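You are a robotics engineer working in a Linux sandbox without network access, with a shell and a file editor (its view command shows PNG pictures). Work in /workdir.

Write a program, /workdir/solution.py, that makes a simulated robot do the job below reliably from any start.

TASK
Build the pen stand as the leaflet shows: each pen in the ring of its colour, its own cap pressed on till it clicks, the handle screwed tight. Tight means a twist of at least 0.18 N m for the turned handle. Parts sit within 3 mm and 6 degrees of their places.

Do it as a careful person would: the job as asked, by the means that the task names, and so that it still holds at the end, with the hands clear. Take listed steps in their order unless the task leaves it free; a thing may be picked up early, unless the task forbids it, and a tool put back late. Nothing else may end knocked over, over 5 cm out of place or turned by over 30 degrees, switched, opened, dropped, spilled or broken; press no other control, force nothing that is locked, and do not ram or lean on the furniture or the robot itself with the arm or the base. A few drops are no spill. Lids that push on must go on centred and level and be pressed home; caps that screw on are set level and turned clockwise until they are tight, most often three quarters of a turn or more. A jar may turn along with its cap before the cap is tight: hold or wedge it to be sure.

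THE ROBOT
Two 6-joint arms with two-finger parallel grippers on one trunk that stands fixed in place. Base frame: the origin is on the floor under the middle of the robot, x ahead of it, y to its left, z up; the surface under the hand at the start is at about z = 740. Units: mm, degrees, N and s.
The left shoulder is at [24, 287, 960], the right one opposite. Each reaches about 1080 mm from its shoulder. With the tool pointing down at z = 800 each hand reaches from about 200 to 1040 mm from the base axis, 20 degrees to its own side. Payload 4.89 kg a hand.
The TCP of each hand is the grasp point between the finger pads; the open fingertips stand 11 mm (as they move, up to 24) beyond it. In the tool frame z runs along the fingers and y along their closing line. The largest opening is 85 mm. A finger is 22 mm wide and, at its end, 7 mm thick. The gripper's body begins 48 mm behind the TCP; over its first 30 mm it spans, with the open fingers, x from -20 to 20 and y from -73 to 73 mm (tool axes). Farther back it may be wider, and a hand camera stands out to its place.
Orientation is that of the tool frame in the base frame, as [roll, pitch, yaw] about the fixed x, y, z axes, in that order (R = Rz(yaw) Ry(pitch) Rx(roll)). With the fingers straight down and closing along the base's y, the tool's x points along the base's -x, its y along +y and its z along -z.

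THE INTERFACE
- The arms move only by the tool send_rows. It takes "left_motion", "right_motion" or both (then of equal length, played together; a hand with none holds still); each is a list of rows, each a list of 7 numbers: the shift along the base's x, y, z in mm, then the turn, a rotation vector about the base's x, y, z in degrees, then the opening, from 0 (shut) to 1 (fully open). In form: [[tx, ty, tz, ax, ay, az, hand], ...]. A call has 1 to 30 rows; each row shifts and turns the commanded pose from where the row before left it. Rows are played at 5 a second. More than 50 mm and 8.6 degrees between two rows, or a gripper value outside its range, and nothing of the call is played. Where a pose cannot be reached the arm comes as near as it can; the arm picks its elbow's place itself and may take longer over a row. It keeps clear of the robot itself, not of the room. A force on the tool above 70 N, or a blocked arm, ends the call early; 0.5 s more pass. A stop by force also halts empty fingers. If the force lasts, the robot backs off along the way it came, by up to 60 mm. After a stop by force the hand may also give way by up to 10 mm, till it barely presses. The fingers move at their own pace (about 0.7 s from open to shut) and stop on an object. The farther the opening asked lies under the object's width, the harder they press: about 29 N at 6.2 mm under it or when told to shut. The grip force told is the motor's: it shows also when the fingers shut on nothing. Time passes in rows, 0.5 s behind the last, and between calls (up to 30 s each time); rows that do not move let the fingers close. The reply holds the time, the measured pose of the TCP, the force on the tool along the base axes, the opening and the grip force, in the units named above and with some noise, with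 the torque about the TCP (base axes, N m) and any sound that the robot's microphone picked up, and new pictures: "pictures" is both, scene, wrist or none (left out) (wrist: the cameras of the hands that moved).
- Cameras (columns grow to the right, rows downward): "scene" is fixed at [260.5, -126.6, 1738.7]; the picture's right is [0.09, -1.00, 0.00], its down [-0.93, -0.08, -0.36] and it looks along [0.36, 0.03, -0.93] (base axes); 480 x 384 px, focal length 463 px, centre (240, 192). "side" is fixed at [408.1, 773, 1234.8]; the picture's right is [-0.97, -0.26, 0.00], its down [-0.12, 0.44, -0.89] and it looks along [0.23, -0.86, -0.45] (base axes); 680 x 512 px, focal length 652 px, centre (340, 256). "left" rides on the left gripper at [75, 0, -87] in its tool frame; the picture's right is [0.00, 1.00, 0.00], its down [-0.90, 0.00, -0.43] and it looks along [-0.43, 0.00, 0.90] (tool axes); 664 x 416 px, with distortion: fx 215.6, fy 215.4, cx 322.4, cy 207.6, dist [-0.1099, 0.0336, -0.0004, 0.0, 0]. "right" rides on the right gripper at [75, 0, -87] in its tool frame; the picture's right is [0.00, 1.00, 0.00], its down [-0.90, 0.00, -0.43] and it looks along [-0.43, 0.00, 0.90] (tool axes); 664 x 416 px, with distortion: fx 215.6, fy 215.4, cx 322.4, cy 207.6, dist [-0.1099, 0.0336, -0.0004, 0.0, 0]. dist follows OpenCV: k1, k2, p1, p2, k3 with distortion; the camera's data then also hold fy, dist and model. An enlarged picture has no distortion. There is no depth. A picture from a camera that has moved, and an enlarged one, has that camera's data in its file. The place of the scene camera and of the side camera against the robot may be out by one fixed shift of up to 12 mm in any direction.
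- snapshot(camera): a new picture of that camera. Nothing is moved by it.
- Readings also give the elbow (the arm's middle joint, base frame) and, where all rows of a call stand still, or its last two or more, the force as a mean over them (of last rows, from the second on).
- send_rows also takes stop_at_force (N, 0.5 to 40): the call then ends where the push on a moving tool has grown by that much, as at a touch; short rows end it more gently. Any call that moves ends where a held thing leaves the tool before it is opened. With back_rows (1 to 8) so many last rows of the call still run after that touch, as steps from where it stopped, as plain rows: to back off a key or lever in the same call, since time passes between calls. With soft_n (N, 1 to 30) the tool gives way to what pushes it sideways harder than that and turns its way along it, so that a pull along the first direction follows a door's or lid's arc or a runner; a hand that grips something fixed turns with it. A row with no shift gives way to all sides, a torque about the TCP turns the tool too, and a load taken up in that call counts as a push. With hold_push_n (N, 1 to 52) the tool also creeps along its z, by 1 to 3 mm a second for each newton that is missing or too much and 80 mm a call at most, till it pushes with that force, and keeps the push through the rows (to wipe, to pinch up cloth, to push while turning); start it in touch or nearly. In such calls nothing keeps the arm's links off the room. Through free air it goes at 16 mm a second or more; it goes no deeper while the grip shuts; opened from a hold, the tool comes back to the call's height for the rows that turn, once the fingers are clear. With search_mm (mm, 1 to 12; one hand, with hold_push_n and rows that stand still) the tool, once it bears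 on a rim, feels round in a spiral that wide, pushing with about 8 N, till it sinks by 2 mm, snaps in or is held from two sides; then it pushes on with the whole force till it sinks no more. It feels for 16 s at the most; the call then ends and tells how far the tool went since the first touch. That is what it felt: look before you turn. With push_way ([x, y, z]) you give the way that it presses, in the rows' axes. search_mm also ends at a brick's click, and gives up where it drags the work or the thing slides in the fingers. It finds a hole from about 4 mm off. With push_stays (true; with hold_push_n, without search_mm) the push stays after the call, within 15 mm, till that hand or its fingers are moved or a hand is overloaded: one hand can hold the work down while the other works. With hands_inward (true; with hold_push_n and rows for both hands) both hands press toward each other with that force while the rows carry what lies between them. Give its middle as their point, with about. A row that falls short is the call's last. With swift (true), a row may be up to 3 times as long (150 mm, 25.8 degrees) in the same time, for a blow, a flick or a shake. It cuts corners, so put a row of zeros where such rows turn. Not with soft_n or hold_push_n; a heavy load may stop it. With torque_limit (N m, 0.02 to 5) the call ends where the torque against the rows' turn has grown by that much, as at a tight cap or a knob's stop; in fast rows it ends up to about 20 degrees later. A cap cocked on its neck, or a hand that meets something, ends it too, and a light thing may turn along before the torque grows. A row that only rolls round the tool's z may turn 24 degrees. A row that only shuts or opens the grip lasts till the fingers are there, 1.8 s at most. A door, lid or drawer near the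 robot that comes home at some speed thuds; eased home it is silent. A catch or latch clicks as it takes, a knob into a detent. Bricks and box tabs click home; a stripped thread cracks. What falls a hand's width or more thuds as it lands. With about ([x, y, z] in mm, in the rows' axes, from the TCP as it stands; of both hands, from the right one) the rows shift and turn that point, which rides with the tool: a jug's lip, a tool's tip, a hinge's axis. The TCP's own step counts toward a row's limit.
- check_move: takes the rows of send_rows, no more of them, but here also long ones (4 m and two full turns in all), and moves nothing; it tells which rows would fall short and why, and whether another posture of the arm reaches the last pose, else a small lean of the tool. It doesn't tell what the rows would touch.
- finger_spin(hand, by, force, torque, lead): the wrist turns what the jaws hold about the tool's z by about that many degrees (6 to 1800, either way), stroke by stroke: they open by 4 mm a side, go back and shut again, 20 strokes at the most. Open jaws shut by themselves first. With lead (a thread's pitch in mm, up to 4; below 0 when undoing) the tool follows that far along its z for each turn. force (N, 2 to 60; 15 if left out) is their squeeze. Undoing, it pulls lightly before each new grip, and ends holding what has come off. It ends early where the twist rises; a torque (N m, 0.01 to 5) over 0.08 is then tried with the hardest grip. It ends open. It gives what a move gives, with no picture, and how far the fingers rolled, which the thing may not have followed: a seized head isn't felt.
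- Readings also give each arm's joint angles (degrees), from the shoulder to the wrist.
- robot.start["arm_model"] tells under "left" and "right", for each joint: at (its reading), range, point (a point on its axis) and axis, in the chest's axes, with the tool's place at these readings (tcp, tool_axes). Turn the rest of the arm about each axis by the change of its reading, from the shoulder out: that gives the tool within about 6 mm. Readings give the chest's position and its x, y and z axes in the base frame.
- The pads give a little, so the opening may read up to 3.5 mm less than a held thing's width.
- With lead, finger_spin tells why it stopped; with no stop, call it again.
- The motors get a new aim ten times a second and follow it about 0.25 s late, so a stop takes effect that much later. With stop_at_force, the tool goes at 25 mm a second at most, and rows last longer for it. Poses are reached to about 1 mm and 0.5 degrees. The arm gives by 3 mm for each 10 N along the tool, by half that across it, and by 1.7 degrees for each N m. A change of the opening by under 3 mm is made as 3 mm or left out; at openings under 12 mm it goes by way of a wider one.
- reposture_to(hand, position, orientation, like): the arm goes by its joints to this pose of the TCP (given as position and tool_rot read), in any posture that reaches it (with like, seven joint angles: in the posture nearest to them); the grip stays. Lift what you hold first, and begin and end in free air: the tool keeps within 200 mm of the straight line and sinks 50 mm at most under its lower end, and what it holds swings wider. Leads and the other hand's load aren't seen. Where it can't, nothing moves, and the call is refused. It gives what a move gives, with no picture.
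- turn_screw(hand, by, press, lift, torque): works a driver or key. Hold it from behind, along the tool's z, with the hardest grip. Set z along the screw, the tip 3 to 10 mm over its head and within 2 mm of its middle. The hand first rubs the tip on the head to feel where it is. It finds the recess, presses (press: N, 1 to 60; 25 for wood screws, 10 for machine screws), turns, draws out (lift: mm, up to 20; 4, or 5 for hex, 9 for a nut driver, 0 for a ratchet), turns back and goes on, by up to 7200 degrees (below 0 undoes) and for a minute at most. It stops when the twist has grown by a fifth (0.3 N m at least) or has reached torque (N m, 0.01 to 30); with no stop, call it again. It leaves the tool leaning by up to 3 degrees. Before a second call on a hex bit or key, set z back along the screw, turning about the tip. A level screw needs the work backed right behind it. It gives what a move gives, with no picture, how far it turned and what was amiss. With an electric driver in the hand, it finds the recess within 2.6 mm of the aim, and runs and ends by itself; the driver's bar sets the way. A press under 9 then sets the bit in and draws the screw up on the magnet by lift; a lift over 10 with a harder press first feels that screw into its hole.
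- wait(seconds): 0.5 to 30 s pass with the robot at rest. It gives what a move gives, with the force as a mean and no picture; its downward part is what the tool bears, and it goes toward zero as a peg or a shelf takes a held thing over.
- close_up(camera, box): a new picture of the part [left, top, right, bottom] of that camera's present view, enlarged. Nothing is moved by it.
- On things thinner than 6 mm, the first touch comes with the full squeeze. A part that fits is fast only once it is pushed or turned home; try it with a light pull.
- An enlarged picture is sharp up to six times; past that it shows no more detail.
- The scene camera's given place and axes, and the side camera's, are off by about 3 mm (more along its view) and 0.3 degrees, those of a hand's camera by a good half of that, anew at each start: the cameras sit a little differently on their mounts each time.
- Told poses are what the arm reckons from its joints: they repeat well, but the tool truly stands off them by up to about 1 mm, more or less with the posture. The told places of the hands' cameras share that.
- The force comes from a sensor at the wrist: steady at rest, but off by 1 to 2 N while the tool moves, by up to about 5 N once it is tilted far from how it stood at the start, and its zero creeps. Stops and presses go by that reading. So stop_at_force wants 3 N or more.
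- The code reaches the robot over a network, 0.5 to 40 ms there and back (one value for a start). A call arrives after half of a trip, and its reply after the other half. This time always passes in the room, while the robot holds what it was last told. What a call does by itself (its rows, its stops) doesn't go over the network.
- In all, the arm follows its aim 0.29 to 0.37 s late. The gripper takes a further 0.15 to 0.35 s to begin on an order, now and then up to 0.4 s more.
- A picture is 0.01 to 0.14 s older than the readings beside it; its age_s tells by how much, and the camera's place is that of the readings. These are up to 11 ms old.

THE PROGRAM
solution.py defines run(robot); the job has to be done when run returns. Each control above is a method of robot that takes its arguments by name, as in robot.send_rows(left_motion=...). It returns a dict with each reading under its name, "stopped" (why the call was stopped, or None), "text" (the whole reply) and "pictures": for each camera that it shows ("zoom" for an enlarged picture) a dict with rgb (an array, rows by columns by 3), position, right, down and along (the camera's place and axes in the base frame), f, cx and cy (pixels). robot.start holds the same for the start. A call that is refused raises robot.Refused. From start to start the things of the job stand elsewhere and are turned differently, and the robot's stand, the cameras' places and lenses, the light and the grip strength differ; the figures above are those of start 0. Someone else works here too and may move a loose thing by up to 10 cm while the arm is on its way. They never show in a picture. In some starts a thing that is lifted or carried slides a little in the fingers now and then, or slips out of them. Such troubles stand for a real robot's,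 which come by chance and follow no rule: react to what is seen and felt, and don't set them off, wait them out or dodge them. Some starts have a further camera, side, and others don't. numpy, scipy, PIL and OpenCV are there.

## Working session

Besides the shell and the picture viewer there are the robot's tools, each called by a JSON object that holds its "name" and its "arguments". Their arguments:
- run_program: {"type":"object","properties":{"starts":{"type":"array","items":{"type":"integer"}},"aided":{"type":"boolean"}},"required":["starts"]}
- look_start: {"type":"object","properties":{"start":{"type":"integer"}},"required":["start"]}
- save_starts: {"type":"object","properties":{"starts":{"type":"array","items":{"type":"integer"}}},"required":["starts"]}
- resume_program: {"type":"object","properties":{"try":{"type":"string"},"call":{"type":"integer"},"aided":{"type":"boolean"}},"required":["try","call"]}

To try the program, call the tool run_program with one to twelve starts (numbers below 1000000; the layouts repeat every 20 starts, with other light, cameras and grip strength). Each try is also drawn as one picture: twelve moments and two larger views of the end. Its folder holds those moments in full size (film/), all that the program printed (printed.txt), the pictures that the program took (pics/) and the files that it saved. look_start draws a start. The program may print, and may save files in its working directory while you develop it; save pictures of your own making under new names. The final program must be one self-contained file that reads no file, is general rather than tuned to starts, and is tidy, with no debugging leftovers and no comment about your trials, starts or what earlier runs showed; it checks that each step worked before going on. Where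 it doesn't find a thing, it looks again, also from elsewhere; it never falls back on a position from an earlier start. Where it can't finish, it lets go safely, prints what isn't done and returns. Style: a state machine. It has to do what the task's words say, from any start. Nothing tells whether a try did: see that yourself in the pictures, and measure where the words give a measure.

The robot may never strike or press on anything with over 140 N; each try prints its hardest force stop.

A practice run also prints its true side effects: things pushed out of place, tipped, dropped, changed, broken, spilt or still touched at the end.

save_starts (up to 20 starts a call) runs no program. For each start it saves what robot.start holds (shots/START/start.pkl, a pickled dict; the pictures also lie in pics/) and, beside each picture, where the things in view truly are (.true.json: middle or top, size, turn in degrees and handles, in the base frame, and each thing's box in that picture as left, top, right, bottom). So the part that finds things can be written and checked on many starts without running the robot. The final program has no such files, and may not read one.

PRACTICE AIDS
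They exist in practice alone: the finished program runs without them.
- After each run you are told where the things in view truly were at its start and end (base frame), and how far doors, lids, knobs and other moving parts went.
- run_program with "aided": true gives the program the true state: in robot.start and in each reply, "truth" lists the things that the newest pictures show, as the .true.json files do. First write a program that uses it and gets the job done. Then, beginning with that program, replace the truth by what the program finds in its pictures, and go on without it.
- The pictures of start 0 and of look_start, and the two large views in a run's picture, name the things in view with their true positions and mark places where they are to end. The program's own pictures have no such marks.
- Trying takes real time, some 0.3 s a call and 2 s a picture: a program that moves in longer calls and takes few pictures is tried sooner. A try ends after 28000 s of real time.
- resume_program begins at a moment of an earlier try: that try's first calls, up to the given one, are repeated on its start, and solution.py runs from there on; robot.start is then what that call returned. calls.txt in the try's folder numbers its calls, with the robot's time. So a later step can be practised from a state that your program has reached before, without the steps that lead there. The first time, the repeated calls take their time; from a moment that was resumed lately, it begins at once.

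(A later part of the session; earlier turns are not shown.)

```bash
cd /workdir; cat src/45_part.py
```

```text
# ------------------------------------------------------------------ the parts

class Shape:
    """A solid of revolution, made of convex pieces that are lists of (station, radius).

    Stations run from the middle of the part towards its foot, the end that goes down.
    Painted pieces show the part's colour; the others are white or clear.
    """

    def __init__(self, name, painted, plain, seat, entry, grip, hold, width):
        self.name = name
        self.painted = [np.array(piece, float) for piece in painted]
        self.pieces = self.painted + [np.array(piece, float) for piece in plain]
        self.seat = seat    # level of the middle in the finished stand
        self.entry = entry  # level of the first thing that the foot meets on its way there
        self.hold = hold    # station of the pads' middle in a grip from the side
        self.grip = grip    # station of the fingertips in a grip from the top
        self.width = width  # what the fingers span in that grip
        self.top = min(piece[0, 0] for piece in self.pieces)
        self.foot = max(piece[-1, 0] for piece in self.pieces)
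        self.skin = np.vstack([self.surface(piece) for piece in self.pieces])

    @staticmethod
    def surface(piece, step=0.7):
        corners = np.vstack([[piece[0, 0], 0], piece, [piece[-1, 0], 0]])
        points = []
        for a, b in zip(corners, corners[1:]):
            for station, radius in np.linspace(a, b, int(length(b - a) / step) + 2):
                count = int(2 * np.pi * radius / step) + 1
                points.append(heading(np.arange(count) * 360 / count) * radius + UP * station)
        return np.vstack(points)

    def radius(self, station):
        """The radius of the painted body at a station."""
        return max(np.interp(station, *piece.T, left=0, right=0) for piece in self.painted)

    def spine(self):
        """Stations along the part, and how deep inside its painted outline each of them lies."""
        ends = np.array([piece[[0, -1], 0] for piece in self.painted if piece[:, 1].max() > 5])
        first, last = ends.min(), ends.max()
        stations = list(np.linspace(first + 5, last - 5, 7))
        depths = [min(self.radius(s), s - first, last - s) for s in stations]
        beyond = 1.5 * self.radius(0)
        return np.append(stations, [first - beyond, last + beyond]), np.append(depths, [0, 0])


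SLEEVE = Shape("sleeve", [[(-20, 11.8), (20, 11.8)]], [],
               seat=19, entry=ROD_TOP, hold=11, grip=-2, width=23.5)
DISC = Shape("disc", [[(-8, 14), (8, 14)]], [[(8, 66), (13, 66)]],
             seat=52, entry=ROD_TOP, hold=0, grip=4, width=27.3)
PEN = Shape("pen", [[(-27, 8), (61, 8)], [(-61, 1.2), (-59.5, 2.2), (-55, 2.7)]],
            [[(-55, 3.4), (-41, 6.6), (-27, 6.6)]],
            seat=48, entry=DISC_TOP, hold=12, grip=-7, width=16)
CAP = Shape("cap", [[(-20.2, 7.7), (-19, 8.6), (20.2, 8.6)]], [],
            seat=95.5, entry=NIB_TOP, hold=11, grip=-2, width=17.5)
HANDLE = Shape("handle", [[(-58, 8), (-55, 11.5), (-49, 14), (-30, 14), (-21, 8)],
                          [(-21, 7.8), (32, 7.6)], [(32, 7.6), (44, 11), (58, 11)]], [],
               seat=118, entry=ROD_TOP, hold=0, grip=-27, width=27.3)
NIB = -57.5    # station of the middle of a pen's nib
VOTES = 1.6    # in how many views a standing pen has to show
HOLLOW = 0.26  # an end of a cap that is darker within by more than this is its mouth


class Part:
    """A part of the kit, with what is known of its pose."""

    def __init__(self, shape, colour="brown", centre=None, axis=None):
        self.shape, self.colour = shape, colour
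        self.centre, self.axis = centre, axis
        self.mark = None  # for the disc: the direction of one of its holes
        self.held = False
        self.support = np.zeros((1, 2))
        self.misses = []  # places where close views did not show it

    def __str__(self):
        return self.shape.name if self.colour == "brown" else f"{self.colour} {self.shape.name}"

    def at(self, centre, axis):
        other = copy.copy(self)
        other.centre, other.axis = np.array(centre, float), unit(axis)
        return other

    def moved(self, shift, rotation):
        """The part after a rotation about the origin and then a shift."""
        other = self.at(rotation @ self.centre + shift, rotation @ self.axis)
        other.mark = None if self.mark is None else rotation @ self.mark
        return other

    def take_pose(self, other):
        self.centre, self.axis, self.mark = other.centre, other.axis, other.mark

    def reversed(self):
        return self.at(self.centre, -self.axis)

    def station(self, station):
        return self.centre + self.axis * station

    def credit(self, centres):
        """How far to trust a sign of the part at each place, after the misses there."""
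        counts = sum(np.linalg.norm(centres - miss, axis=-1) < 20 for miss in self.misses)
        return 0.6 ** counts

    def standing(self):
        return self.axis[2] < -0.85

    def skin(self, every=1):
        return self.centre + self.shape.skin[::every] @ np.array([*across(self.axis), self.axis])

    def rims(self, piece, grow=0.0):
        spokes = heading(np.arange(0, 360, 10))[:, :2] @ np.array(across(self.axis))
        stations = piece[:, 0].copy()
        stations[[0, -1]] += [-grow, grow]
        points = self.axis * stations[:, None, None] + spokes * (piece[:, 1, None, None] + grow)
        return self.centre + points.reshape(-1, 3)

    def solid(self):
        """The pieces that cannot be seen through."""
        return self.shape.painted if self.shape is DISC else self.shape.pieces

    def bounds(self, grow):
        return np.vstack([self.rims(piece, grow) for piece in self.solid()])

    def overlaps(self, view, points, grow, pieces=None):
        """Which of the points lie inside the part's outline in a view."""
        pixels = view.project(points)
        inside = np.zeros(pixels.shape[:-1], bool)
        for piece in self.solid() if pieces is None else pieces:
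            hull = view.hull(self.rims(piece, grow))
            if len(hull) > 2:
                sides = np.roll(hull, -1, 0) - hull
                inward = np.column_stack([-sides[:, 1], sides[:, 0]])
                inside |= np.all(pixels @ inward.T >= np.sum(hull * inward, 1), axis=-1)
        return inside

    def hides(self, view, points, grow):
        """Which of the points lie behind the part in a view."""
        spine = self.station(np.linspace(self.shape.top, self.shape.foot, 13)[:, None]) - view.place
        rays = points - view.place
        nearest = spine[np.argmax(rays @ unit(spine).T, axis=-1)]
        behind = np.linalg.norm(rays, axis=-1) > np.linalg.norm(nearest, axis=-1) - 16
        return behind & self.overlaps(view, points, grow)

    def outline(self, view, spacing=1.8):
        """Points of the part on its painted outline, and the outward normals in the picture."""
        points, normals = [], []
        for piece in self.shape.painted:
            rims = self.rims(piece)
            order = cv2.convexHull(np.float32(view.project(rims)), returnPoints=False)[:, 0]
            corners = rims[np.append(order, order[0])]
            sides = np.diff(view.project(corners), axis=0)
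            run = np.append(0, np.cumsum(np.linalg.norm(sides, axis=1)))
            count = np.clip(run[-1] / view.scale(corners[0]) / spacing, 8, 200)
            marks = (np.arange(int(count)) + 0.5) * run[-1] / int(count)
            spots = np.column_stack([np.interp(marks, run, c) for c in corners.T])
            sides = sides[np.clip(np.searchsorted(run, marks) - 1, 0, len(sides) - 1)]
            free = ~self.overlaps(view, spots, 0.8, [p for p in self.solid() if p is not piece])
            points.append(spots[free])
            normals.append(unit(sides[free, ::-1] * [1, -1]))
        return np.vstack(points), np.vstack(normals)

    def edges(self, view, reach, covers):
        """Outline points, their normals, pixels per mm, and how far out the real edge lies."""
        points, normals = self.outline(view)
        free = view.shows(view.project(points))
        stations = (points - self.centre) @ self.axis
        for end, station in ((-1, self.shape.painted[0][0, 0]), (1, self.shape.foot)):
            # An end face that is seen at a low angle mirrors the table.
            if 0 < unit(view.place - self.station(station)) @ self.axis * end < 0.5:
                free &= np.abs(stations - station) > 1.5
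        if self.shape is PEN and self.standing() and not self.held:
            free &= stations < self.shape.foot - 30
        for cover in covers:
            blocks = cover.overlaps if cover.colour == self.colour else cover.hides
            free &= ~blocks(view, points, 1.0)
        points, normals = points[free], normals[free]
        scale = view.scale(points)
        pixel = 4 / view.scale(self.centre)
        span = int(np.clip(2.5 * pixel, 5, 14))
        offsets = np.arange(-4 * reach - span - 4, 4 * reach + span + 5) / 4
        rays = (normals * scale[:, None])[:, None] * offsets[:, None]
        rgb = sample(view.smooth, view.project(points)[:, None] + rays)
        index, clean = steps_in(likeness(balanced_tones(rgb, view.eye.gains), self.colour), span)

        # Sheen pales the rim of a round part, so its true edge may lie beyond its colour.
        gap = int(np.clip(pixel, 1, 6))
        rgb = np.log(np.pad(rgb, ((0, 0), (gap, gap), (0, 0)), "edge") + 12)
        change = rgb[:, 2 * gap:] - rgb[:, :-2 * gap]
        change = np.linalg.norm(change - 0.5 * change.mean(-1, keepdims=True), axis=-1)
        beyond = np.arange(len(offsets)) - index[:, None]
        window = np.exp(-(beyond / np.where(beyond < 0, 3 + pixel, 10 + pixel)) ** 4)
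        found = clean > 0.4
        if self.shape is PEN and self.held:
            # Where sheen or the label takes all the colour, any sharp edge nearby will do.
            window[~found] = np.exp(-(offsets / reach) ** 2)
            found |= np.max(change * window, axis=1) > 0.1
        change *= window
        change = np.maximum(change - 0.8 * change.max(1, keepdims=True), 0) + 1e-9
        change *= np.abs(np.arange(len(offsets)) - np.argmax(change, 1)[:, None]) <= 2 * gap
        return points, normals, scale, np.where(found, change @ offsets / change.sum(1), np.nan)

    def fitted(self, views, play=(10, 10, 10), tilt=(20, 20), axes=None, covers=()):
        """The part as the views show it, starting from its present pose.

        play and tilt tell how far it may have shifted along and turned about the axes
        given. The result's support tells for each view how many outline points met an
        edge, and of how many.
        """
        axes = np.eye(3) if axes is None else axes
        first = frame(self.axis, axes[:, 0] if abs(axes[:, 0] @ self.axis) < 0.8 else axes[:, 2])
        pivots = first[:, :2].T
        spread = np.concatenate([play, tilt, [0.25], np.repeat([v.doubt for v in views], 2)])
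        state, part = np.zeros(len(spread)), self
        for reach in (7, 5, 3, 2, 2):
            slopes, misses, shares = [], [], []
            for number, view in enumerate(views):
                points, normals, scale, out = part.edges(view, reach, covers)
                moves = [np.tile(a, (len(points), 1)) for a in axes.T]
                moves += [np.cross(np.radians(p), points - part.centre) for p in pivots]
                block = np.zeros((len(points), len(state)))
                for column, move in enumerate(moves):
                    drift = view.project(points + move) - view.project(points)
                    block[:, column] = np.sum(drift * normals, 1) / scale
                block[:, 5] = 1
                block[:, 6 + 2 * number:8 + 2 * number] = normals
                noise = 0.35 + 0.7 / scale
                miss = out - block[:, 5:] @ state[5:]
                shares.append((np.sum(np.abs(miss) < 1.5 * noise), len(miss)))
                limit = np.maximum(1.5 * noise, 0.6 * (reach - 2))
                weight = np.nan_to_num(1 / noise / np.sqrt(1 + (miss / limit) ** 4))
                slopes.append(block * weight[:, None])
                misses.append(np.nan_to_num(miss) * weight)
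            state += np.linalg.lstsq(np.vstack([*slopes, np.diag(1 / spread)]),
                                     np.concatenate([*misses, -state / spread]), rcond=None)[0]
            part = self.at(self.centre + axes @ state[:3], turn(state[3:5] @ pivots) @ self.axis)
        part.support = np.array(shares)
        return part

    def quality(self):
        """The share of the outline that the views bear out."""
        met, sought = self.support.sum(0)
        return met / max(sought, 20 * len(self.support) ** 0.5)

    def hollowness(self, views, end):
        """How much darker an end face is within than at its rim, or None if no view shows it."""
        ratios = []
        for view in views:
            if unit(view.place - self.station(end * self.shape.foot)) @ self.axis * end < 0.2:
                continue
            part = self.fitted([view], (0.5, 0.5, 0.5), (1, 1))
            face = part.station(end * self.shape.foot)
            near, side, _ = frame(part.axis, view.place - face).T

            def light(radius, bearings):
                spots = face + radius * heading(bearings)[:, :2] @ np.array([side, near])
                return np.log(np.median(sample(view.smooth, view.project(spots)), axis=0) + 8)

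            if part.quality() > 0.5:
                within = light(4.0, np.arange(0, 360, 15))
                ratios.append(min(np.max(light(7.3, b + np.arange(-20, 21, 5)) - within)
                                  for b in (0, 180)))
        return float(np.mean(ratios)) if ratios else None

    def hole_mark(self, views):
        """The direction of one of the disc's holes, their contrast, and how clear the answer is."""
        first, second, _ = frame(-self.axis, X).T
        phases = np.arange(100) * RING_STEP / 100
        plane = np.array([first, second])
        holes = heading(phases[:, None] + RING_STEP * np.arange(7))[..., :2] @ plane * RING_CIRCLE
        spokes = heading(np.arange(0, 360, 15))[:, :2] @ plane
        score = np.zeros(len(phases))
        for view in views:
            middles = self.station(10.5) + holes[:, :, None]
            within, around = (np.log(sample(view.smooth, view.project(middles + r * spokes)) + 12)
                              for r in (7.0, 10.5))
            contrast = np.linalg.norm(np.median(around - within, axis=2), axis=-1)
            seen = view.shows(view.project(middles[:, :, 0]))
            score += np.sum(np.minimum(contrast, 0.12) * seen, axis=1)
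        contrast = score.max()
        score -= np.median(score)
        offsets = wrap(phases - phases[np.argmax(score)], RING_STEP)
        weights = np.maximum(score - 0.5 * score.max(), 0) * (np.abs(offsets) < 8) + 1e-9
        phase = phases[np.argmax(score)] + np.average(offsets, weights=weights)
        rival = max(score[np.abs(offsets) > 10].max(), 0.02)
        return heading(phase)[:2] @ plane, float(contrast), float(score.max() / rival)

    def tilted_to_holes(self, views):
        """The disc with the tilt at which its holes stand out most."""
        best = self.at(self.centre, -UP)
        for step in (7.0, 3.5, 1.7):
            tilts = [best.at(best.centre, turn(step * way) @ best.axis)
                     for way in (0 * UP, *heading(np.arange(0, 360, 60)))]
            best = max(tilts, key=lambda disc: disc.hole_mark(views)[1])
        return best


def depth_map(view, colour, blanks):
    """The least and the most pixels from the edge of the colour's patches, negative outside.

    Where the view is blocked or blanked out, the map holds NaN.
    """
    known = view.without(blanks)
    mask = np.uint8(view.mask(colour) > 0.45) * known
    mask = cv2.morphologyEx(mask, cv2.MORPH_CLOSE, np.ones((3, 3), np.uint8))
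    for contour in cv2.findContours(mask, cv2.RETR_EXTERNAL, cv2.CHAIN_APPROX_SIMPLE)[0]:
        if colour == "brown" and cv2.contourArea(contour) < 1500:
            cv2.drawContours(mask, [contour], 0, 1, -1)
    least, most, outside = (np.minimum(cv2.distanceTransform(image, cv2.DIST_L2, 5), 200)
                            for image in (mask, mask | (1 - known), 1 - mask))
    depth = np.dstack([least - outside, most - outside])
    depth[known == 0] = np.nan
    return depth


def likely_poses(part, views, blanks, relief, ways):
    """Rough poses at which the part would cover patches of its colour, the likeliest first.

    Each comes with its match, from 0 to 1, and with the views that show it best.
    """
    maps = [depth_map(view, part.colour, blanks) for view in views]
    seeds, levels = [np.zeros((0, 3))], relief.heights.min() + np.arange(8, 98, 4)
    for view, depth in zip(views, maps):
        depth = np.nan_to_num(depth[..., 0])
        pixels = np.argwhere((depth > 1.5) & (depth >= cv2.dilate(depth, np.ones((3, 3))) - 0.6))
        pixels = pixels[np.unique(pixels // 3 @ [1000, 1], return_index=True)[1], ::-1]
        if len(pixels):
            points = view.on_level(pixels, levels[:, None, None])
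            seeds.append(points[relief.spans(points) & (relief.gaps(points) > 3)
                                & (relief.gaps(points, 8.0) < part.shape.foot + 6)])
    seeds = np.vstack(seeds)
    seeds = seeds[np.unique(np.rint(seeds / 3) @ [1e6, 1e3, 1], return_index=True)[1]]

    def matches(middles, offsets, depths):
        """How well the points lie as deep in the colour as they should: by view, and in all."""
        fits, weights = [], []
        for view, depth in zip(views, maps):
            scale = view.scale(middles)
            least, most = np.moveaxis(sample(depth, view.project(middles + offsets)), -1, 0)
            gap = np.maximum(0.7 * (least / scale - depths), (depths - most / scale) * (depths > 0))
            weight = np.minimum(scale, 1.0) * np.isfinite(gap)
            fit = (depths > 0) - np.clip(np.nan_to_num(gap) / 9, 0, 1)
            fits.append(np.sum(weight * fit, -1))
            weights.append(np.sum(weight * (depths > 0), -1))
        return np.array(fits), np.sum(fits, 0) / (np.sum(weights, 0) + 1.2 * np.sum(depths > 0))

    _, match = matches(seeds[:, None], 0, np.array([part.shape.radius(0)]))
    chosen = []
    while len(chosen) < 250 and len(match) and match.max() > 0.15:
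        near = np.flatnonzero(np.linalg.norm(seeds - seeds[np.argmax(match)], axis=1) < 20)
        chosen += [i for i in near[np.argsort(-match[near])[:25]] if match[i] > 0.15]
        match[near] = 0
    if not chosen:
        return
    seeds = seeds[chosen]
    stations, depths = part.shape.spine()
    fits, match = matches(seeds[:, None, None], ways[:, None] * stations[:, None], depths)
    while match.max() > 0.2:
        seed, way = np.unravel_index(np.argmax(match), match.shape)
        order = np.argsort(-fits[:, seed, way])[:4]
        yield (match[seed, way], part.at(seeds[seed], ways[way]),
               [views[i] for i in order if fits[i, seed, way] > 0.5])
        near = np.linalg.norm(seeds - seeds[seed], axis=1) < 14
        match[np.ix_(near, ways @ ways[way] > 0.7)] = 0


def nib_rays(view, colour, z):
    """Rays to the patches of a colour that would have the size of a nib at a level."""
    mask = np.uint8(view.mask(colour) > 0.5) * view.open
    _, _, stats, middles = cv2.connectedComponentsWithStats(mask)
    stats, middles = stats[1:], middles[1:]
    if not len(middles):
        return np.zeros((0, 3))
    areas = stats[:, cv2.CC_STAT_AREA] / view.scale(view.on_level(middles, z)) ** 2
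    solid = sample(view.mask(colour), middles) > 0.6
    return view.rays(middles)[(areas > 5) & (areas < 70) & solid]


def find_nib(views, colour, near, reach):
    """The middle of a nib within reach of a point, if two views agree on one."""
    rays = [nib_rays(view, colour, near[2]) for view in views]
    places = np.vstack([np.tile(view.place, (len(r), 1)) for view, r in zip(views, rays)])
    numbers, rays = np.repeat(np.arange(len(views)), [len(r) for r in rays]), np.vstack(rays)
    squares = np.eye(3) - rays[:, :, None] * rays[:, None]
    feet = np.einsum("nij,nj->ni", squares, places)
    first, second = np.nonzero(np.triu((rays @ rays.T < 0.95) & (numbers[:, None] != numbers)))
    points = np.linalg.solve(squares[first] + squares[second],
                             (feet[first] + feet[second])[..., None])[..., 0]
    points = points[np.all(np.abs(points - near) < reach, axis=1)]
    misses = np.linalg.norm(np.einsum("nij,pj->pni", squares, points) - feet, axis=-1)
    if not len(points):
        return None
    met = misses[np.argmax(np.sum(np.maximum(1 - (misses / 2.5) ** 2, 0), axis=1))] < 2.5
    if len(set(numbers[met])) < 2:
        return None
    return np.linalg.solve(squares[met].sum(0), feet[met].sum(0))
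```

```bash
cd /workdir; cat src/50_scene.py
```

```text
# ------------------------------------------------------------------ the work place

def placed(points, pose):
    """Points of a thing that stands at pose = (x, y, z, yaw). The pose may be an array of them."""
    pose = np.asarray(pose, float)[..., None, :]
    ahead = heading(pose[..., 3])
    points = np.asarray(points, float)
    return (pose[..., :3] + points[:, :1] * ahead + points[:, 1:2] * np.cross(UP, ahead)
            + points[:, 2:] * UP)


def corners(half_x, half_y, z=0.0):
    return np.array([(-half_x, -half_y, z), (half_x, -half_y, z),
                     (half_x, half_y, z), (-half_x, half_y, z)], float)


def fit_sides(views, images, sides, guess, spans, coarse, thick=False):
    """Finds the pose at which images are brighter inside a thing's sides than outside.

    Each side is (start, end, outward) in the thing's own axes; that of a thick thing counts
    only where its face is not seen. Gives the pose and the contrast of each side.
    """
    pose, spans = np.array(guess, float), np.array(spans, float)
    for step in coarse / 2.0 ** np.arange(int(np.log2(coarse / 0.7)) + 1):
        steps = np.array([step, step, 1.0, step / 5])
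        counts = np.ceil(spans / steps)
        ranges = [np.arange(-n, n + 1) * s for n, s in zip(counts, steps)]
        poses = pose + np.array(list(itertools.product(*ranges)))
        contrasts = []
        for start, end, outward in sides:
            line, inset = np.linspace(start, end, 14)[1:-1], max(step, 1.5) * np.array(outward)
            inner, outer = placed(line - inset, poses), placed(line + inset, poses)
            total, count = 0.0, 4.0
            for view, image in zip(views, images):
                within, beyond = view.project(inner), view.project(outer)
                change = sample(image, within) - sample(image, beyond)
                seen = view.shows(within) & view.shows(beyond)
                if thick:
                    seen &= np.sum((view.place - outer) * unit(outer - inner), -1) < 25
                total, count = total + np.where(seen, change, 0).sum(1), count + seen.sum(1)
            contrasts.append(total / count)
        best = np.argmax(np.sum(np.sqrt(np.maximum(contrasts, 0)), axis=0))
        pose, spans = poses[best], steps * 1.4 * (spans > 0)
    return pose, np.array(contrasts)[:, best]


class Relief:
    """The height of the highest thing over each cell of a grid."""

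    def __init__(self, points, border, step, level):
        points = np.reshape(points, (-1, 3))[:, :2]
        self.low, self.step = points.min(0) - border, step
        size = np.ceil((points.max(0) + border - self.low) / step).astype(int) + 1
        self.heights = np.full(size, level, np.float32)
        self.grown = {}

    def cells(self, points):
        return np.rint((points[..., :2] - self.low) / self.step).astype(int)

    def spans(self, points):
        cells = self.cells(points)
        return np.all((cells >= 0) & (cells < self.heights.shape), axis=-1)

    def add_block(self, outline):
        mask = np.zeros(self.heights.shape, np.uint8)
        cv2.fillConvexPoly(mask, np.int32(self.cells(outline)[:, ::-1]), 1)
        np.maximum(self.heights, outline[0, 2], out=self.heights, where=mask > 0)

    def add_post(self, top, radius):
        self.add_block(top + radius * heading(np.arange(0, 360, 10)))

    def add_points(self, points):
        points = points[self.spans(points)]
        np.maximum.at(self.heights, tuple(self.cells(points).T), np.float32(points[:, 2]))

    def add_leaflet(self, pose):
        x, y = np.indices(self.heights.shape) * self.step + (self.low - pose[:2])[:, None, None]
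        ahead = heading(pose[3])
        behind, aside = x * ahead[0] + y * ahead[1] + 3, y * ahead[0] - x * ahead[1]
        rise = np.clip(behind / np.tan(np.radians(LEAFLET_LEAN)), 0, LEAFLET_HEIGHT)
        rise *= np.abs(aside) < LEAFLET_WIDTH / 2 + 4
        self.heights = np.maximum(self.heights, np.float32(pose[2] + rise))

    def gaps(self, points, margin=0.0):
        """How far points are above everything within the margin around them."""
        if margin not in self.grown:
            reach = margin / self.step
            disc = np.hypot(*np.mgrid[-int(reach):int(reach) + 1, -int(reach):int(reach) + 1])
            self.grown[margin] = cv2.dilate(self.heights, np.uint8(disc <= reach + 0.3))
        cells = np.clip(self.cells(points), 0, np.array(self.heights.shape) - 1)
        return points[..., 2] - self.grown[margin][cells[..., 0], cells[..., 1]]

    def clearance(self, points):
        """How much room there is about points whose lowest may keep just above the ground."""
        room, rise = 0.0, 0.3 * (points[:, 2] - points[:, 2].min())
        for margin in (1.0, 2.0, 3.5, 5.5, 9.0):
            if np.any(self.gaps(points, margin) < 1.4 + np.minimum(rise, margin)):
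                break
            room = margin
        return room


class Scene:
    """What is known of the table: the base, the tray, the leaflet and the parts."""

    def __init__(self, base):
        self.base = base
        self.ring_names = []
        self.tray = None
        self.leaflet = None
        self.steps = [[Part(SLEEVE)], [Part(DISC)], [Part(PEN, c) for c in COLOURS],
                      [Part(CAP, c) for c in COLOURS], [Part(HANDLE)]]
        self.parts = [part for step in self.steps for part in step]
        self.done = []

    def level(self, level):
        return self.base.centre[2] + level

    def home(self, part):
        """The part as it sits in the finished stand."""
        spot = self.base.centre
        if part.colour != "brown":
            spot = self.base.rings()[self.ring_names.index(part.colour)]
        return part.at(spot + UP * part.shape.seat, -UP)

    def sits_at_home(self, part):
        """Whether a part is known to sit on its place, if perhaps not yet pressed or screwed home."""
        off = part.centre - self.home(part).centre
        return part.standing() and length(off[:2]) < 9 and -4 < off[2] < 6

    def others(self, *parts):
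        """The parts that are known to stand or lie somewhere, but for these."""
        return [p for p in self.parts if p.centre is not None and not p.held and p not in parts]

    def loose(self):
        return [p for p in self.parts if p not in self.done]

    def due(self):
        """The loose parts of the leaflet's first step that is not finished."""
        steps = ([p for p in step if p not in self.done] for step in self.steps)
        return next(filter(None, steps), [])

    def build_in(self, part):
        part.take_pose(self.home(part))
        self.done.append(part)

    def move_base(self, base):
        """Takes a new pose for the base and for what is built on it."""
        rotation = turn(UP * (base.phase - self.base.phase))
        for part in self.done:
            part.take_pose(part.moved(base.centre - rotation @ self.base.centre, rotation))
        self.base = base

    def racks(self):
        return [placed(corners(depth, width, height) + [x, y, 0], self.tray)
                for x, y, depth, width, height in TRAY_RACKS]

    def relief(self, points, border, step, parts):
        """The relief around some points, with the fixed things and the given parts."""
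        relief = Relief(points, border, step, self.level(TABLE_LEVEL))
        if self.tray is not None:
            for outline in [placed(corners(*TRAY_HALF), self.tray), *self.racks()]:
                relief.add_block(outline)
            for x, y, radius, height in TRAY_PEGS:
                relief.add_post(placed([(x, y, height)], self.tray)[0], radius)
        if self.leaflet is not None:
            relief.add_leaflet(self.leaflet)
        relief.add_post(self.base.centre, BASE_RADIUS + 1)
        relief.add_post(self.base.centre + UP * ROD_TOP, 3.5)
        for part in parts:
            relief.add_points(part.skin())
        return relief

    def find_tray(self, views):
        box = corners(*TRAY_HALF)
        sides = list(zip(box, np.roll(box, -1, 0), (-Y, X, Y, -X)))
        images = [view.mask("wood") for view in views]
        guess = [*self.base.centre[:2], self.level(TRAY_LEVEL), 0]
        pose, contrasts = fit_sides(views, images, sides, guess, (140, 110, 0, 14), 14, True)
        self.tray = pose if np.sum(contrasts > 0.15) >= 3 else None

    def find_leaflet(self, views):
        left, right = np.array([(5, side * LEAFLET_WIDTH / 2, 10) for side in (1, -1)])
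        rise = np.array([np.tan(np.radians(LEAFLET_LEAN)), 0, 1]) * 90
        sides = [(right, left, -X), (left, left + rise, Y), (right, right + rise, -Y)]
        images = [np.log(view.smooth[..., 2] + 10) for view in views]
        pose = [*self.base.centre[:2] + [260, 0], self.level(TABLE_LEVEL), 0]
        pose, _ = fit_sides(views, images, sides[:1], pose, (150, 0, 0, 14), 5)
        pose, contrasts = fit_sides(views, images, sides, pose, (5, 230, 0, 1), 5)
        self.leaflet = pose if contrasts[0] > 0.05 else None

    def lookalikes(self, part):
        """Outlines of known things that may show the same colour as a part."""
        things = [p.bounds(2.0) for p in self.others(part)
                  if part.colour in (p.colour, "brown") or p.shape is CAP]
        if self.leaflet is not None:
            for y in np.linspace(-0.4, 0.4, 5) * LEAFLET_WIDTH:
                for low, high in ((0, 90), (90, 180), (180, LEAFLET_HEIGHT)):
                    strip = [(0.54 * z, y + dy, z) for z in (low, high) for dy in (-44, 44)]
                    things.append(placed(strip, self.leaflet))
        spokes = heading(np.arange(0, 360, 20))
        if part.colour != "brown":
            return things + [self.home(part).centre - UP * part.shape.seat + 19 * spokes]
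        things += [ring + 13 * spokes for ring in self.base.rings()]
        if self.tray is not None:
            things += [np.vstack([rack, rack * [1, 1, 0] + UP * self.tray[2]])
                       for rack in self.racks()]
        return things

    def rests(self, part, there):
        """Whether a part that is there would have something under it."""
        skin = there.skin(5)
        gaps = self.relief(there.centre, 90, 2.0, self.others(part)).gaps(skin, 4.0)
        return gaps.min() < 8 and skin[:, 2].min() > self.level(TABLE_LEVEL) - 12

    def covers(self, part, there):
        """The things that may hide a part that is there, or be mistaken for its edge."""
        return [p for p in self.others(part) if length(p.centre - there.centre) < 170
                and (p.standing() or p.colour == part.colour)]

    def seek(self, part, views):
        """Looks for the part anywhere in the views. Tells whether it was found."""
        flat, steep = (unit([way + UP * rise for way in heading(np.arange(0, 360, 10))
                             for rise in rises]) for rises in ((0, 0.35, -0.35), (0.8, -0.8, 2, -2)))
        groups = [[-UP]] if part.shape is DISC else [[-UP, UP, *flat], steep]
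        tilt = (1, 1) if part.shape is DISC else (10, 10)
        relief = self.relief(self.base.centre + corners(*WORK_HALF), 0, 4.0,
                             [p for p in self.done if p.shape is DISC])
        best, score = None, 0.13
        for ways in groups:
            guesses = likely_poses(part, views, self.lookalikes(part), relief, np.array(ways))
            for match, guess, showing in itertools.islice(guesses, 6):
                if match < score:
                    break
                if len(showing) > 1:
                    found = guess.fitted(showing, tilt=tilt, covers=self.covers(part, guess))
                    match *= found.quality() * part.credit(found.centre)
                    if part.shape is DISC:
                        match *= min(0.5 + found.hole_mark(showing)[2] / 10, 1)
                    if match > score and self.rests(part, found):
                        best, score = found, match
            if score > 0.35:
                break
        if best is not None:
            part.take_pose(best)
        return best is not None

    @staticmethod
    def votes(pen, centres, views, blanks=()):
        """In about how many views a pen's colour shows over each place where it might stand."""
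        points = centres[:, None] - UP * np.array([NIB, NIB + 1, -24, -16, -6])[:, None]
        shares = [sample(view.mask(pen.colour) * view.without(blanks), view.project(points))
                  for view in views]
        return np.sqrt(np.mean(shares, axis=-1)).sum(0) * pen.credit(centres)

    def find_in_racks(self, pens, views):
        """Tells by the colours over the racks' sockets which pen stands in which."""
        centres = placed([(x, y, PEN.foot) for x, y in TRAY_SOCKETS], self.tray)
        votes = np.reshape([self.votes(pen, centres, views) for pen in pens], (-1, len(centres)))
        for row, column in zip(*linear_sum_assignment(np.maximum(votes, VOTES), maximize=True)):
            if votes[row, column] > VOTES:
                pens[row].centre, pens[row].axis = centres[column], -UP

    def find_standing(self, pen, views):
        """Looks for a pen that stands on its foot anywhere, in the stand too."""
        low, high = (self.base.centre[:2] + side * np.array(WORK_HALF) for side in (-1, 1))
        feet = level_grid(low, high, 4.0, 0.0).reshape(-1, 3)
        relief = self.relief(feet, 0, 4.0, [p for p in self.done if p.shape is DISC])
        feet[:, 2] = -relief.gaps(feet)
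        feet = np.vstack([feet[feet[:, 2] < self.level(DISC_TOP + 3)],
                          self.base.rings(), self.base.rings() + UP * (PEN.seat - PEN.foot)])
        votes = self.votes(pen, feet + UP * PEN.foot, views, self.lookalikes(pen))
        if votes.max() > VOTES:
            pen.centre, pen.axis = feet[np.argmax(votes)] + UP * PEN.foot, -UP

    def update(self, views):
        """Finds all that is not yet built in, from the start. Gives the parts that it missed."""
        if self.tray is None:
            self.find_tray(views)
        if self.leaflet is None:
            self.find_leaflet(views)
        for part in self.loose():
            part.centre = None
        if self.tray is not None:
            self.find_in_racks([p for p in self.loose() if p.shape is PEN], views)
        for part in self.due():
            if part.shape is CAP and self.in_place(part, views, 0.55):
                part.take_pose(self.home(part))
        for shape in (CAP, PEN, HANDLE, DISC, SLEEVE):
            for part in self.loose():
                if part.shape is shape and part.centre is None:
                    if not self.seek(part, views) and shape is PEN:
                        self.find_standing(part, views)
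        return [part for part in self.parts if part.centre is None]

    def settled(self, part):
        """The part as it would rest on the ground, if it all but lies or stands flat on it."""
        ground = part.centre[2] - self.relief(part.centre, 10, 1.0, []).gaps(part.centre, 2.0)
        if abs(part.axis[2]) > 0.99:
            height, axis = part.shape.foot, part.axis * UP
        elif abs(part.axis[2]) < 0.16:
            radii = [piece[:, 1].max() for piece in part.shape.painted if piece[:, 1].max() > 5]
            height, axis = (radii[0] + radii[-1]) / 2, part.axis * [1, 1, 0]
        else:
            return None
        if abs(part.centre[2] - ground - height) > 4:
            return None
        return part.at([*part.centre[:2], ground + height], axis)

    def refit(self, part, views):
        """Corrects the pose of a loose part by close views. Tells whether they show it."""
        if part.shape is PEN and part.standing():
            nib = find_nib(views, part.colour, part.station(NIB), (9, 9, 16))
            if nib is not None:
                part.centre = nib - part.axis * NIB
            return nib is not None
        covers = self.covers(part, part)
        guesses = [part, part.reversed()] if part.shape in (PEN, HANDLE) else [part]
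        tilt = (1, 1) if part.shape is DISC else (15, 15)
        found = max((guess.fitted(views, tilt=tilt, covers=covers) for guess in guesses),
                    key=Part.quality)
        if found.quality() < 0.5:
            return False
        if part.shape is DISC:
            found = found.tilted_to_holes(views)
        flat = self.settled(found)
        if flat is not None:
            found = flat.fitted(views, (5, 5, 0.01), (0.01, 0.01 if flat.axis[2] else 10),
                                covers=covers)
        part.take_pose(found)
        return True

    def study(self, part, views):
        """Learns from close views all that is needed to take a part. Tells whether it could."""
        if not (self.refit(part, views) or self.seek(part, views) and self.refit(part, views)):
            return False
        for other in self.others(part, *self.done):
            if sum(view.shows(view.project(other.bounds(0))).all() for view in views) > 1:
                self.refit(other, views)
        if part.shape is DISC:
            part.mark, _, clarity = part.hole_mark(views)
            return clarity > 4
        if part.shape is CAP:
            signs = [end * np.clip(hollow - HOLLOW, -0.2, 0.2) for end in (1, -1)
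                     if (hollow := part.hollowness(views, end)) is not None]
            if sum(signs) < 0:
                part.axis = -part.axis
            return abs(sum(signs)) > 0.15
        return True

    def shift_of(self, part, view):
        """How far a last view shows a part to be off its known place; None if it is gone."""
        if part.shape is PEN and part.standing():
            nib = part.station(NIB)
            rays = nib_rays(view, part.colour, nib[2])
            shifts = view.place + rays * (nib[2] - view.place[2]) / rays[:, 2:] - nib
            shift = min(shifts, key=length, default=None)
        else:
            covers = [p for p in self.covers(part, part) if str(p) != str(part)]
            found = part.fitted([view], (1.5, 1.5, 0.01), (1, 1), covers=covers)
            shift = found.centre - part.centre if found.quality() > 0.4 else None
        return shift if shift is not None and length(shift) < 4 else None

    def in_place(self, part, views, quality=0.4):
        """Whether the views show a part at its place in the stand."""
        home = self.home(part)
        if part.shape is PEN:
            return find_nib(views, part.colour, home.station(NIB), (6, 6, 4)) is not None
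        covers = [p for p in self.done if p is not part and p.shape is not SLEEVE]
        found = home.fitted(views, (6, 6, 6), (1, 1), covers=covers)
        off = found.centre - home.centre
        return found.quality() > quality and length(off[:2]) < 9 and abs(off[2]) < 3.5
```

```bash
cd /workdir; cat src/60_plan.py
```

```text
# ------------------------------------------------------------------ planning

# What it counts against a grip to open less wide, and to have less room about the hand.
SLACK_COSTS = {6.0: 0.0, 4.0: 0.8, 2.5: 2.5, 1.5: 5.0}
ROOM_COSTS = {9.0: 0.0, 5.5: 0.5, 3.5: 1.5, 2.0: 4.0, 1.0: 8.0, 0.0: np.inf}
EASY = 5.0


def backed(pose, distance):
    """A pose of the tool, drawn back along the fingers."""
    return pose[0] - pose[1][:, 2] * distance, pose[1]


def raised(pose, height):
    return pose[0] + UP * height, pose[1]


class Grasp:
    """A way to take a part: the hand's pose, what the fingers span and how far they open."""

    def __init__(self, cost, part, tip, axes, width):
        self.cost, self.part, self.width, self.opening = cost, part, width, width
        self.pose = tip - axes[:, 2] * tip_reach(width), axes

    def lead(self):
        """From how far back the hand comes in along its fingers."""
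        return float(np.max((self.pose[0] - self.part.bounds(0)) @ self.pose[1][:, 2])
                     + tip_reach(self.width) + 14)

    def room(self, relief):
        axes = self.pose[1]
        closing = [hand_pieces(int(round(width)))[side] for side in (0, 1)
                   for width in (self.width, (self.width + self.opening) / 2)]
        points = self.pose[0] + np.vstack([hand_points(self.opening), *closing]) @ axes.T
        room = relief.clearance(points)
        if room and axes[2, 2] > -0.995:
            for distance in np.linspace(0, self.lead(), 5)[1:]:
                room = min(room, relief.clearance(points - axes[:, 2] * distance))
        return room


def top_grasps(part):
    """Grips along a standing part."""
    for yaw, rise in itertools.product(range(-165, 166, 15), (0, 5)):
        axes = frame(part.axis, -heading(float(yaw)))
        tip = part.station(part.shape.grip - rise)
        yield Grasp(abs(yaw) / 90 + rise / 2, part, tip, axes, part.shape.width)


def side_grasps(part):
    """Grips across a part that leave its top end free for the other hand."""
    if abs(part.axis[2]) > 0.85:
        ways = [(0, down, -45 * np.sign(part.axis[2])) for down in heading(np.arange(0, 360, 30))]
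    else:
        down = frame(part.axis, -UP)[:, 0]
        ways = [(abs(roll) / 10 + abs(pitch) / 15, turn(part.axis * roll) @ down, pitch)
                for roll in (0, -8, 8, -16, 16, -25, 25) for pitch in (0, -10, 10, -20, -30)]
    radius = part.shape.radius(part.shape.hold)
    for (cost, down, pitch), flip in itertools.product(ways, (1, -1)):
        z = down * np.cos(np.radians(pitch)) + part.axis * np.sin(np.radians(pitch))
        axes = frame(z, flip * part.axis)
        cost += angle(z, -UP) / 25 + 0.3 * (1 + axes[0, 0])
        for shift, (depth, shallow) in itertools.product(
                (0, 3, -3, 6, -6, 9), ((0.7, 0), (0.45, 0.8), (0.25, 3))):
            tip = part.station(part.shape.hold + shift) + z * depth * radius
            yield Grasp(cost + abs(shift) / 4 + shallow, part, tip, axes, 2 * radius)


def end_grasps(part):
    """Grips on both ends of a short lying part."""
    down = frame(part.axis, -UP)[:, 0]
    for roll, flip, shift, depth in itertools.product(
            (0, -15, 15, -30, 30), (1, -1), (0, -7, 7), (6, 3, 0)):
        z = turn(part.axis * roll) @ down
        axes = frame(z, flip * np.cross(part.axis, z))
        cost = 1.5 + abs(roll) / 15 + abs(shift) / 4 + (6 - depth) / 3 + 0.3 * (1 + axes[0, 0])
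        tip = part.centre + z * depth + axes[:, 0] * shift
        yield Grasp(cost, part, tip, axes, part.shape.foot - part.shape.top)


def grasps(part, shifting):
    """The grips that serve to fit a part, or those that serve to shift it."""
    if part.shape is SLEEVE and part.axis[2] > 0:
        part = part.reversed()
    if part.shape is DISC or part.standing():
        return list(top_grasps(part))
    if part.axis[2] > 0.85:
        return list(side_grasps(part)) if shifting else []
    found = list(side_grasps(part))
    if part.shape is SLEEVE or part.shape is CAP and shifting:
        found += side_grasps(part.reversed())
    if part.shape in (SLEEVE, CAP) and shifting:
        found += end_grasps(part)
    return found


class Planner:
    """Works out poses and ways from what is known of the scene. It moves nothing."""

    MARGIN = 14.0

    def __init__(self, rig, scene):
        self.rig, self.scene = rig, scene

    def park_pose(self, arm):
        """Aside from the work, with the stand in the camera's view."""
        place = self.scene.base.centre + [-10, 280 * arm.side, 215]
        return place, turn(-X * arm.side * 25) @ downward()

    def apart(self, arm, pose):
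        """Whether the hand at this pose would be well clear of the other one."""
        other = self.rig.other(arm)
        mine = pose[0] + arm.body()[::17] @ pose[1].T
        theirs = other.place + other.body()[::17] @ other.axes.T
        return np.linalg.norm(mine[:, None] - theirs, axis=-1).min() > 70

    def lack(self, relief, points):
        """How much higher points have to be to pass safely."""
        return self.MARGIN - float(relief.gaps(points, self.MARGIN).min())

    def route(self, arm, goal):
        """The corners of a safe way to a pose: up, across and down, as far as is needed."""
        start, body = arm.pose, arm.body()
        poses = [start] + arm.way(start, goal, arm.read("joint angles"), 12)[0]
        relief = self.scene.relief([start[0], goal[0]], 330, 4.0, self.scene.others())
        lacks = [(self.lack(relief, place + body @ axes.T), place[2]) for place, axes in poses]
        level = max((lack + z for lack, z in lacks if lack > 0), default=0)
        return [raised(pose, level - pose[0][2]) for pose in (start, goal)
                if level > pose[0][2] + 1]

    def look_poses(self, arm, part):
        """Poses for slanting views of a part, the best pair first."""
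        others = self.scene.others(part)
        relief = self.scene.relief(part.centre, 420, 3.0, others)
        sights = part.bounds(0)[::5]
        sights = sights[sights[:, 2] >= part.centre[2] - 1]
        hand = self.scene.relief(part.centre, 420, 4.0, others + [part])
        slant = 0.85 if part.shape is PEN else 0.6
        first = bearing(part.axis) if abs(part.axis[2]) < 0.85 else 0.0
        options = []
        for offset, cost in itertools.chain(zip((38, -38, 142, -142), itertools.repeat(0)),
                                            zip((75, -75, 105, -105), itertools.repeat(0.6))):
            way = unit(UP + slant * heading(first + offset))
            poses = []
            for yaw, distance in itertools.product((0, 80, -80), (155, 185, 220, 260, 300)):
                axes = turn(align(-UP, -way)) @ downward(yaw)
                camera = part.centre + way * distance
                place = camera - axes @ arm.seat[0]
                if self.lack(hand, place + arm.body() @ axes.T) < 0:
                    lines = sights + (camera - sights) * np.linspace(0.02, 0.8, 50)[:, None, None]
                    hidden = np.mean(relief.gaps(lines).min(0) < 0)
                    poses.append((cost + 4 * hidden + distance / 100 + abs(yaw) / 200, place, axes))
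            for total, *pose in sorted(poses, key=lambda p: p[0])[:4]:
                if self.apart(arm, pose) and arm.reaches(pose):
                    options.append((total + 0.4 * way[0], way, tuple(pose)))
                    break
        if len(options) < 2:
            raise Trouble(f"there is no place to look at the {part} from")
        options.sort(key=lambda option: option[0])
        pair = min(itertools.combinations(range(len(options)), 2), key=lambda ij: (
            options[ij[0]][0] + options[ij[1]][0]
            + self.pair_cost(part, options[ij[0]][1], options[ij[1]][1])))
        order = [*pair, *(i for i in range(len(options)) if i not in pair)]
        return [options[i][2] for i in order]

    @staticmethod
    def pair_cost(part, first, second):
        """What counts against two views that are too alike to tell how far the part is."""
        baseline = length(np.cross(first - second, part.axis))
        both_ends = (first @ part.axis) * (second @ part.axis) < 0
        return 8 * max(0.6 - baseline, 0) + (0 if both_ends or part.shape is not CAP else 0.5)

    def best_grasp(self, part, obstacles, shifting=False, arm=None, good=0.0):
        """The easiest grip on a part, or the first good one, or None."""
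        relief = self.scene.relief(part.centre, 260, 1.0, obstacles)
        best, least = None, np.inf
        for grasp in sorted(grasps(part, shifting), key=lambda g: g.cost):
            if least <= max(grasp.cost, good):
                break
            option = None
            for slack, extra in SLACK_COSTS.items():
                if grasp.cost + extra < (option.cost if option else least):
                    trial = copy.copy(grasp)
                    trial.opening = grasp.width + 2 * slack
                    trial.cost += extra + ROOM_COSTS[trial.room(relief)]
                    if trial.cost < (option.cost if option else least):
                        option = trial
            if option and (arm is None or arm.reaches(backed(option.pose, 100), option.pose)):
                best, least = option, option.cost
        return best

    def grasp_cost(self, part, obstacles, shifting=False):
        """How hard a part is to take among these obstacles."""
        obstacles = [p for p in obstacles if p is not part]
        grasp = self.best_grasp(part, obstacles, shifting, good=EASY / 2)
        if grasp is None:
            return np.inf
        spine = part.centre + part.axis * np.linspace(part.shape.top, part.shape.foot, 30)[:, None]
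        above = Relief(spine, 10, 1.0, 0.0)
        for other in obstacles:
            above.add_points(other.skin())
        return grasp.cost + 10 * (above.gaps(spine[3:-3], 2.0).min() < 0)

    def with_stand_full(self):
        """The pens and caps as they will stand, and the other parts as they lie now."""
        full = [self.scene.home(p) for p in self.scene.parts if p.shape is not HANDLE]
        return full, [p for p in self.scene.others(*self.scene.done) if p.shape in (CAP, HANDLE)]

    def hemmed_in(self):
        """The parts that could not be taken well with the stand full, and their neighbours."""
        full, left = self.with_stand_full()
        while True:
            free = [p for p in left if (p.shape is CAP or len(left) == 1)
                    and self.grasp_cost(p, full + left) < EASY]
            if not free:
                break
            left = [p for p in left if p not in free]
        return [p for p in left if p.shape is CAP or self.grasp_cost(p, full) >= EASY
                or any(length(p.centre - q.centre) < 85 for q in left if q is not p)]

    def free_pose(self, arm, part):
        """A pose that sets the load down where it is in no way and easy to take again."""
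        full, lying = self.with_stand_full()
        load, present = arm.held(), self.scene.others(part)
        upright = arm.load.axis[2] > 0.85
        spots = level_grid((-170, -330), (130, 340), 20, TABLE_LEVEL).reshape(-1, 3)
        spots += self.scene.base.centre
        relief = self.scene.relief(spots, 330, 2.0, present)
        options = []
        for spot in spots[(spots[:, 1] - self.scene.base.centre[1]) * arm.side > 0]:
            reach = 14 + (max(p[:, 1].max() for p in part.shape.pieces) if upright
                          else part.shape.foot)
            ground = -relief.gaps(level_grid(spot - reach, spot + reach, 3, 0))
            if np.ptp(ground) < 1 and ground.max() < self.scene.level(TRAY_LEVEL) + 2:
                near = max(170 - length((spot - self.scene.base.centre)[:2]), 0)
                options.append((length(spot - load.centre) + 3 * near, spot[:2], ground.max()))
        level = turn(align(load.axis, -UP if upright else load.axis * [1, 1, 0])) @ arm.axes
        for _, spot, ground in sorted(options, key=lambda option: option[0]):
            for spin in (0, 45, -45, 90, -90):
                axes = turn(UP * spin) @ level
                points = np.vstack([arm.load.skin(), hand_points(arm.width)]) @ axes.T
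                place = np.append(spot - (axes @ arm.load.centre)[:2], ground - points[:, 2].min())
                hand = place + UP * 2 + hand_points(arm.width + 16) @ axes.T
                there = arm.load.moved(place, axes)
                if (relief.clearance(hand) > 5 and arm.reaches(raised((place, axes), 60))
                        and self.grasp_cost(there, [p for p in full + lying if p is not part]
                                            if part.shape in (CAP, HANDLE) else present) < EASY):
                    return place, axes
        raise Trouble(f"there is no free spot for the {part}")

    @staticmethod
    def taking_pose(giver):
        """Where the other hand grips, along the part, what the giver holds out to it."""
        part = giver.held()
        pads = giver.place + hand_pieces(int(round(giver.width)))[0] @ giver.axes.T
        stations = (pads - part.centre) @ part.axis
        aside = np.abs((pads - part.centre) @ np.cross(part.axis, giver.axes[:, 1]))
        station = min(part.shape.grip, stations[aside < part.shape.width / 2 + 12].min() - 2)
        if station < part.shape.grip - 10:
            raise Trouble(f"too little of the {part} is free to take it over")
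        axes = frame(part.axis, giver.axes[:, 1] * -np.sign(giver.axes[0, 1]))
        return backed((part.station(station), axes), tip_reach(part.shape.width))

    def giving_pose(self, giver):
        """Where the giver holds its load out: low over the table, in front of the tray."""
        load, taker, base = giver.load, self.rig.other(giver), self.scene.base.centre
        axes = frame(-UP, Y * giver.side) @ frame(UP + load.axis, load.axis - UP).T
        relief = self.scene.relief(base - X * 190, 420, 4.0, self.scene.others())
        options = []
        for x, y in itertools.product((-190, -160, -220, -130), (0, -50, 50)):
            place = base + [x, y, TABLE_LEVEL] - axes @ load.centre
            part = load.moved(place, axes)
            taking = backed((part.station(load.shape.grip), frame(part.axis, -X)), 24)
            points = np.vstack([place + giver.body() @ axes.T,
                                taking[0] + hand_points(50) @ taking[1].T])
            for extra in (4, 50):
                height = self.lack(relief, points) + extra
                cost = height + abs(x + 190) / 2 + abs(y) / 4
                options.append((cost, raised((place, axes), height), raised(taking, height)))
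        for _, giving, taking in sorted(options, key=lambda option: option[0]):
            if (giver.reaches(raised(giving, 100), giving, backed(giving, 60))
                    and taker.reaches(backed(taking, 70), taking)):
                return giving
        raise Trouble("the hands cannot meet")

    def seat_pose(self, arm, part, yaw):
        """The pose of the hand that has its load at the part's place in the stand."""
        axes = downward(yaw) @ turn(align(arm.load.axis, UP))
        if arm.load.mark is not None:
            spin = wrap(self.scene.base.phase - bearing(axes @ arm.load.mark), RING_STEP)
            axes = turn(UP * spin) @ axes
        return self.scene.home(part).centre - axes @ arm.load.centre, axes

    def seat_yaw(self, arm, part):
        """The yaw of the hand that leaves it most room at the part's place."""
        around = [p for p in self.scene.others() if p.colour != part.colour or p.shape is not PEN]
        relief = self.scene.relief(self.scene.base.centre, 300, 1.5, around)
        best, least = None, np.inf
        for yaw in sorted(range(-120, 121, 10), key=abs):
            pose = self.seat_pose(arm, part, yaw)
            points = pose[0] + np.vstack([hand_points(arm.width + w) for w in (0, 12)]) @ pose[1].T
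            cost = abs(yaw) / 120 + ROOM_COSTS[relief.clearance(points)]
            if cost < least and arm.reaches(raised(pose, 120), pose):
                best, least = yaw, cost
        if best is None:
            raise Trouble(f"the hand has no room at the place of the {part}")
        return best
```

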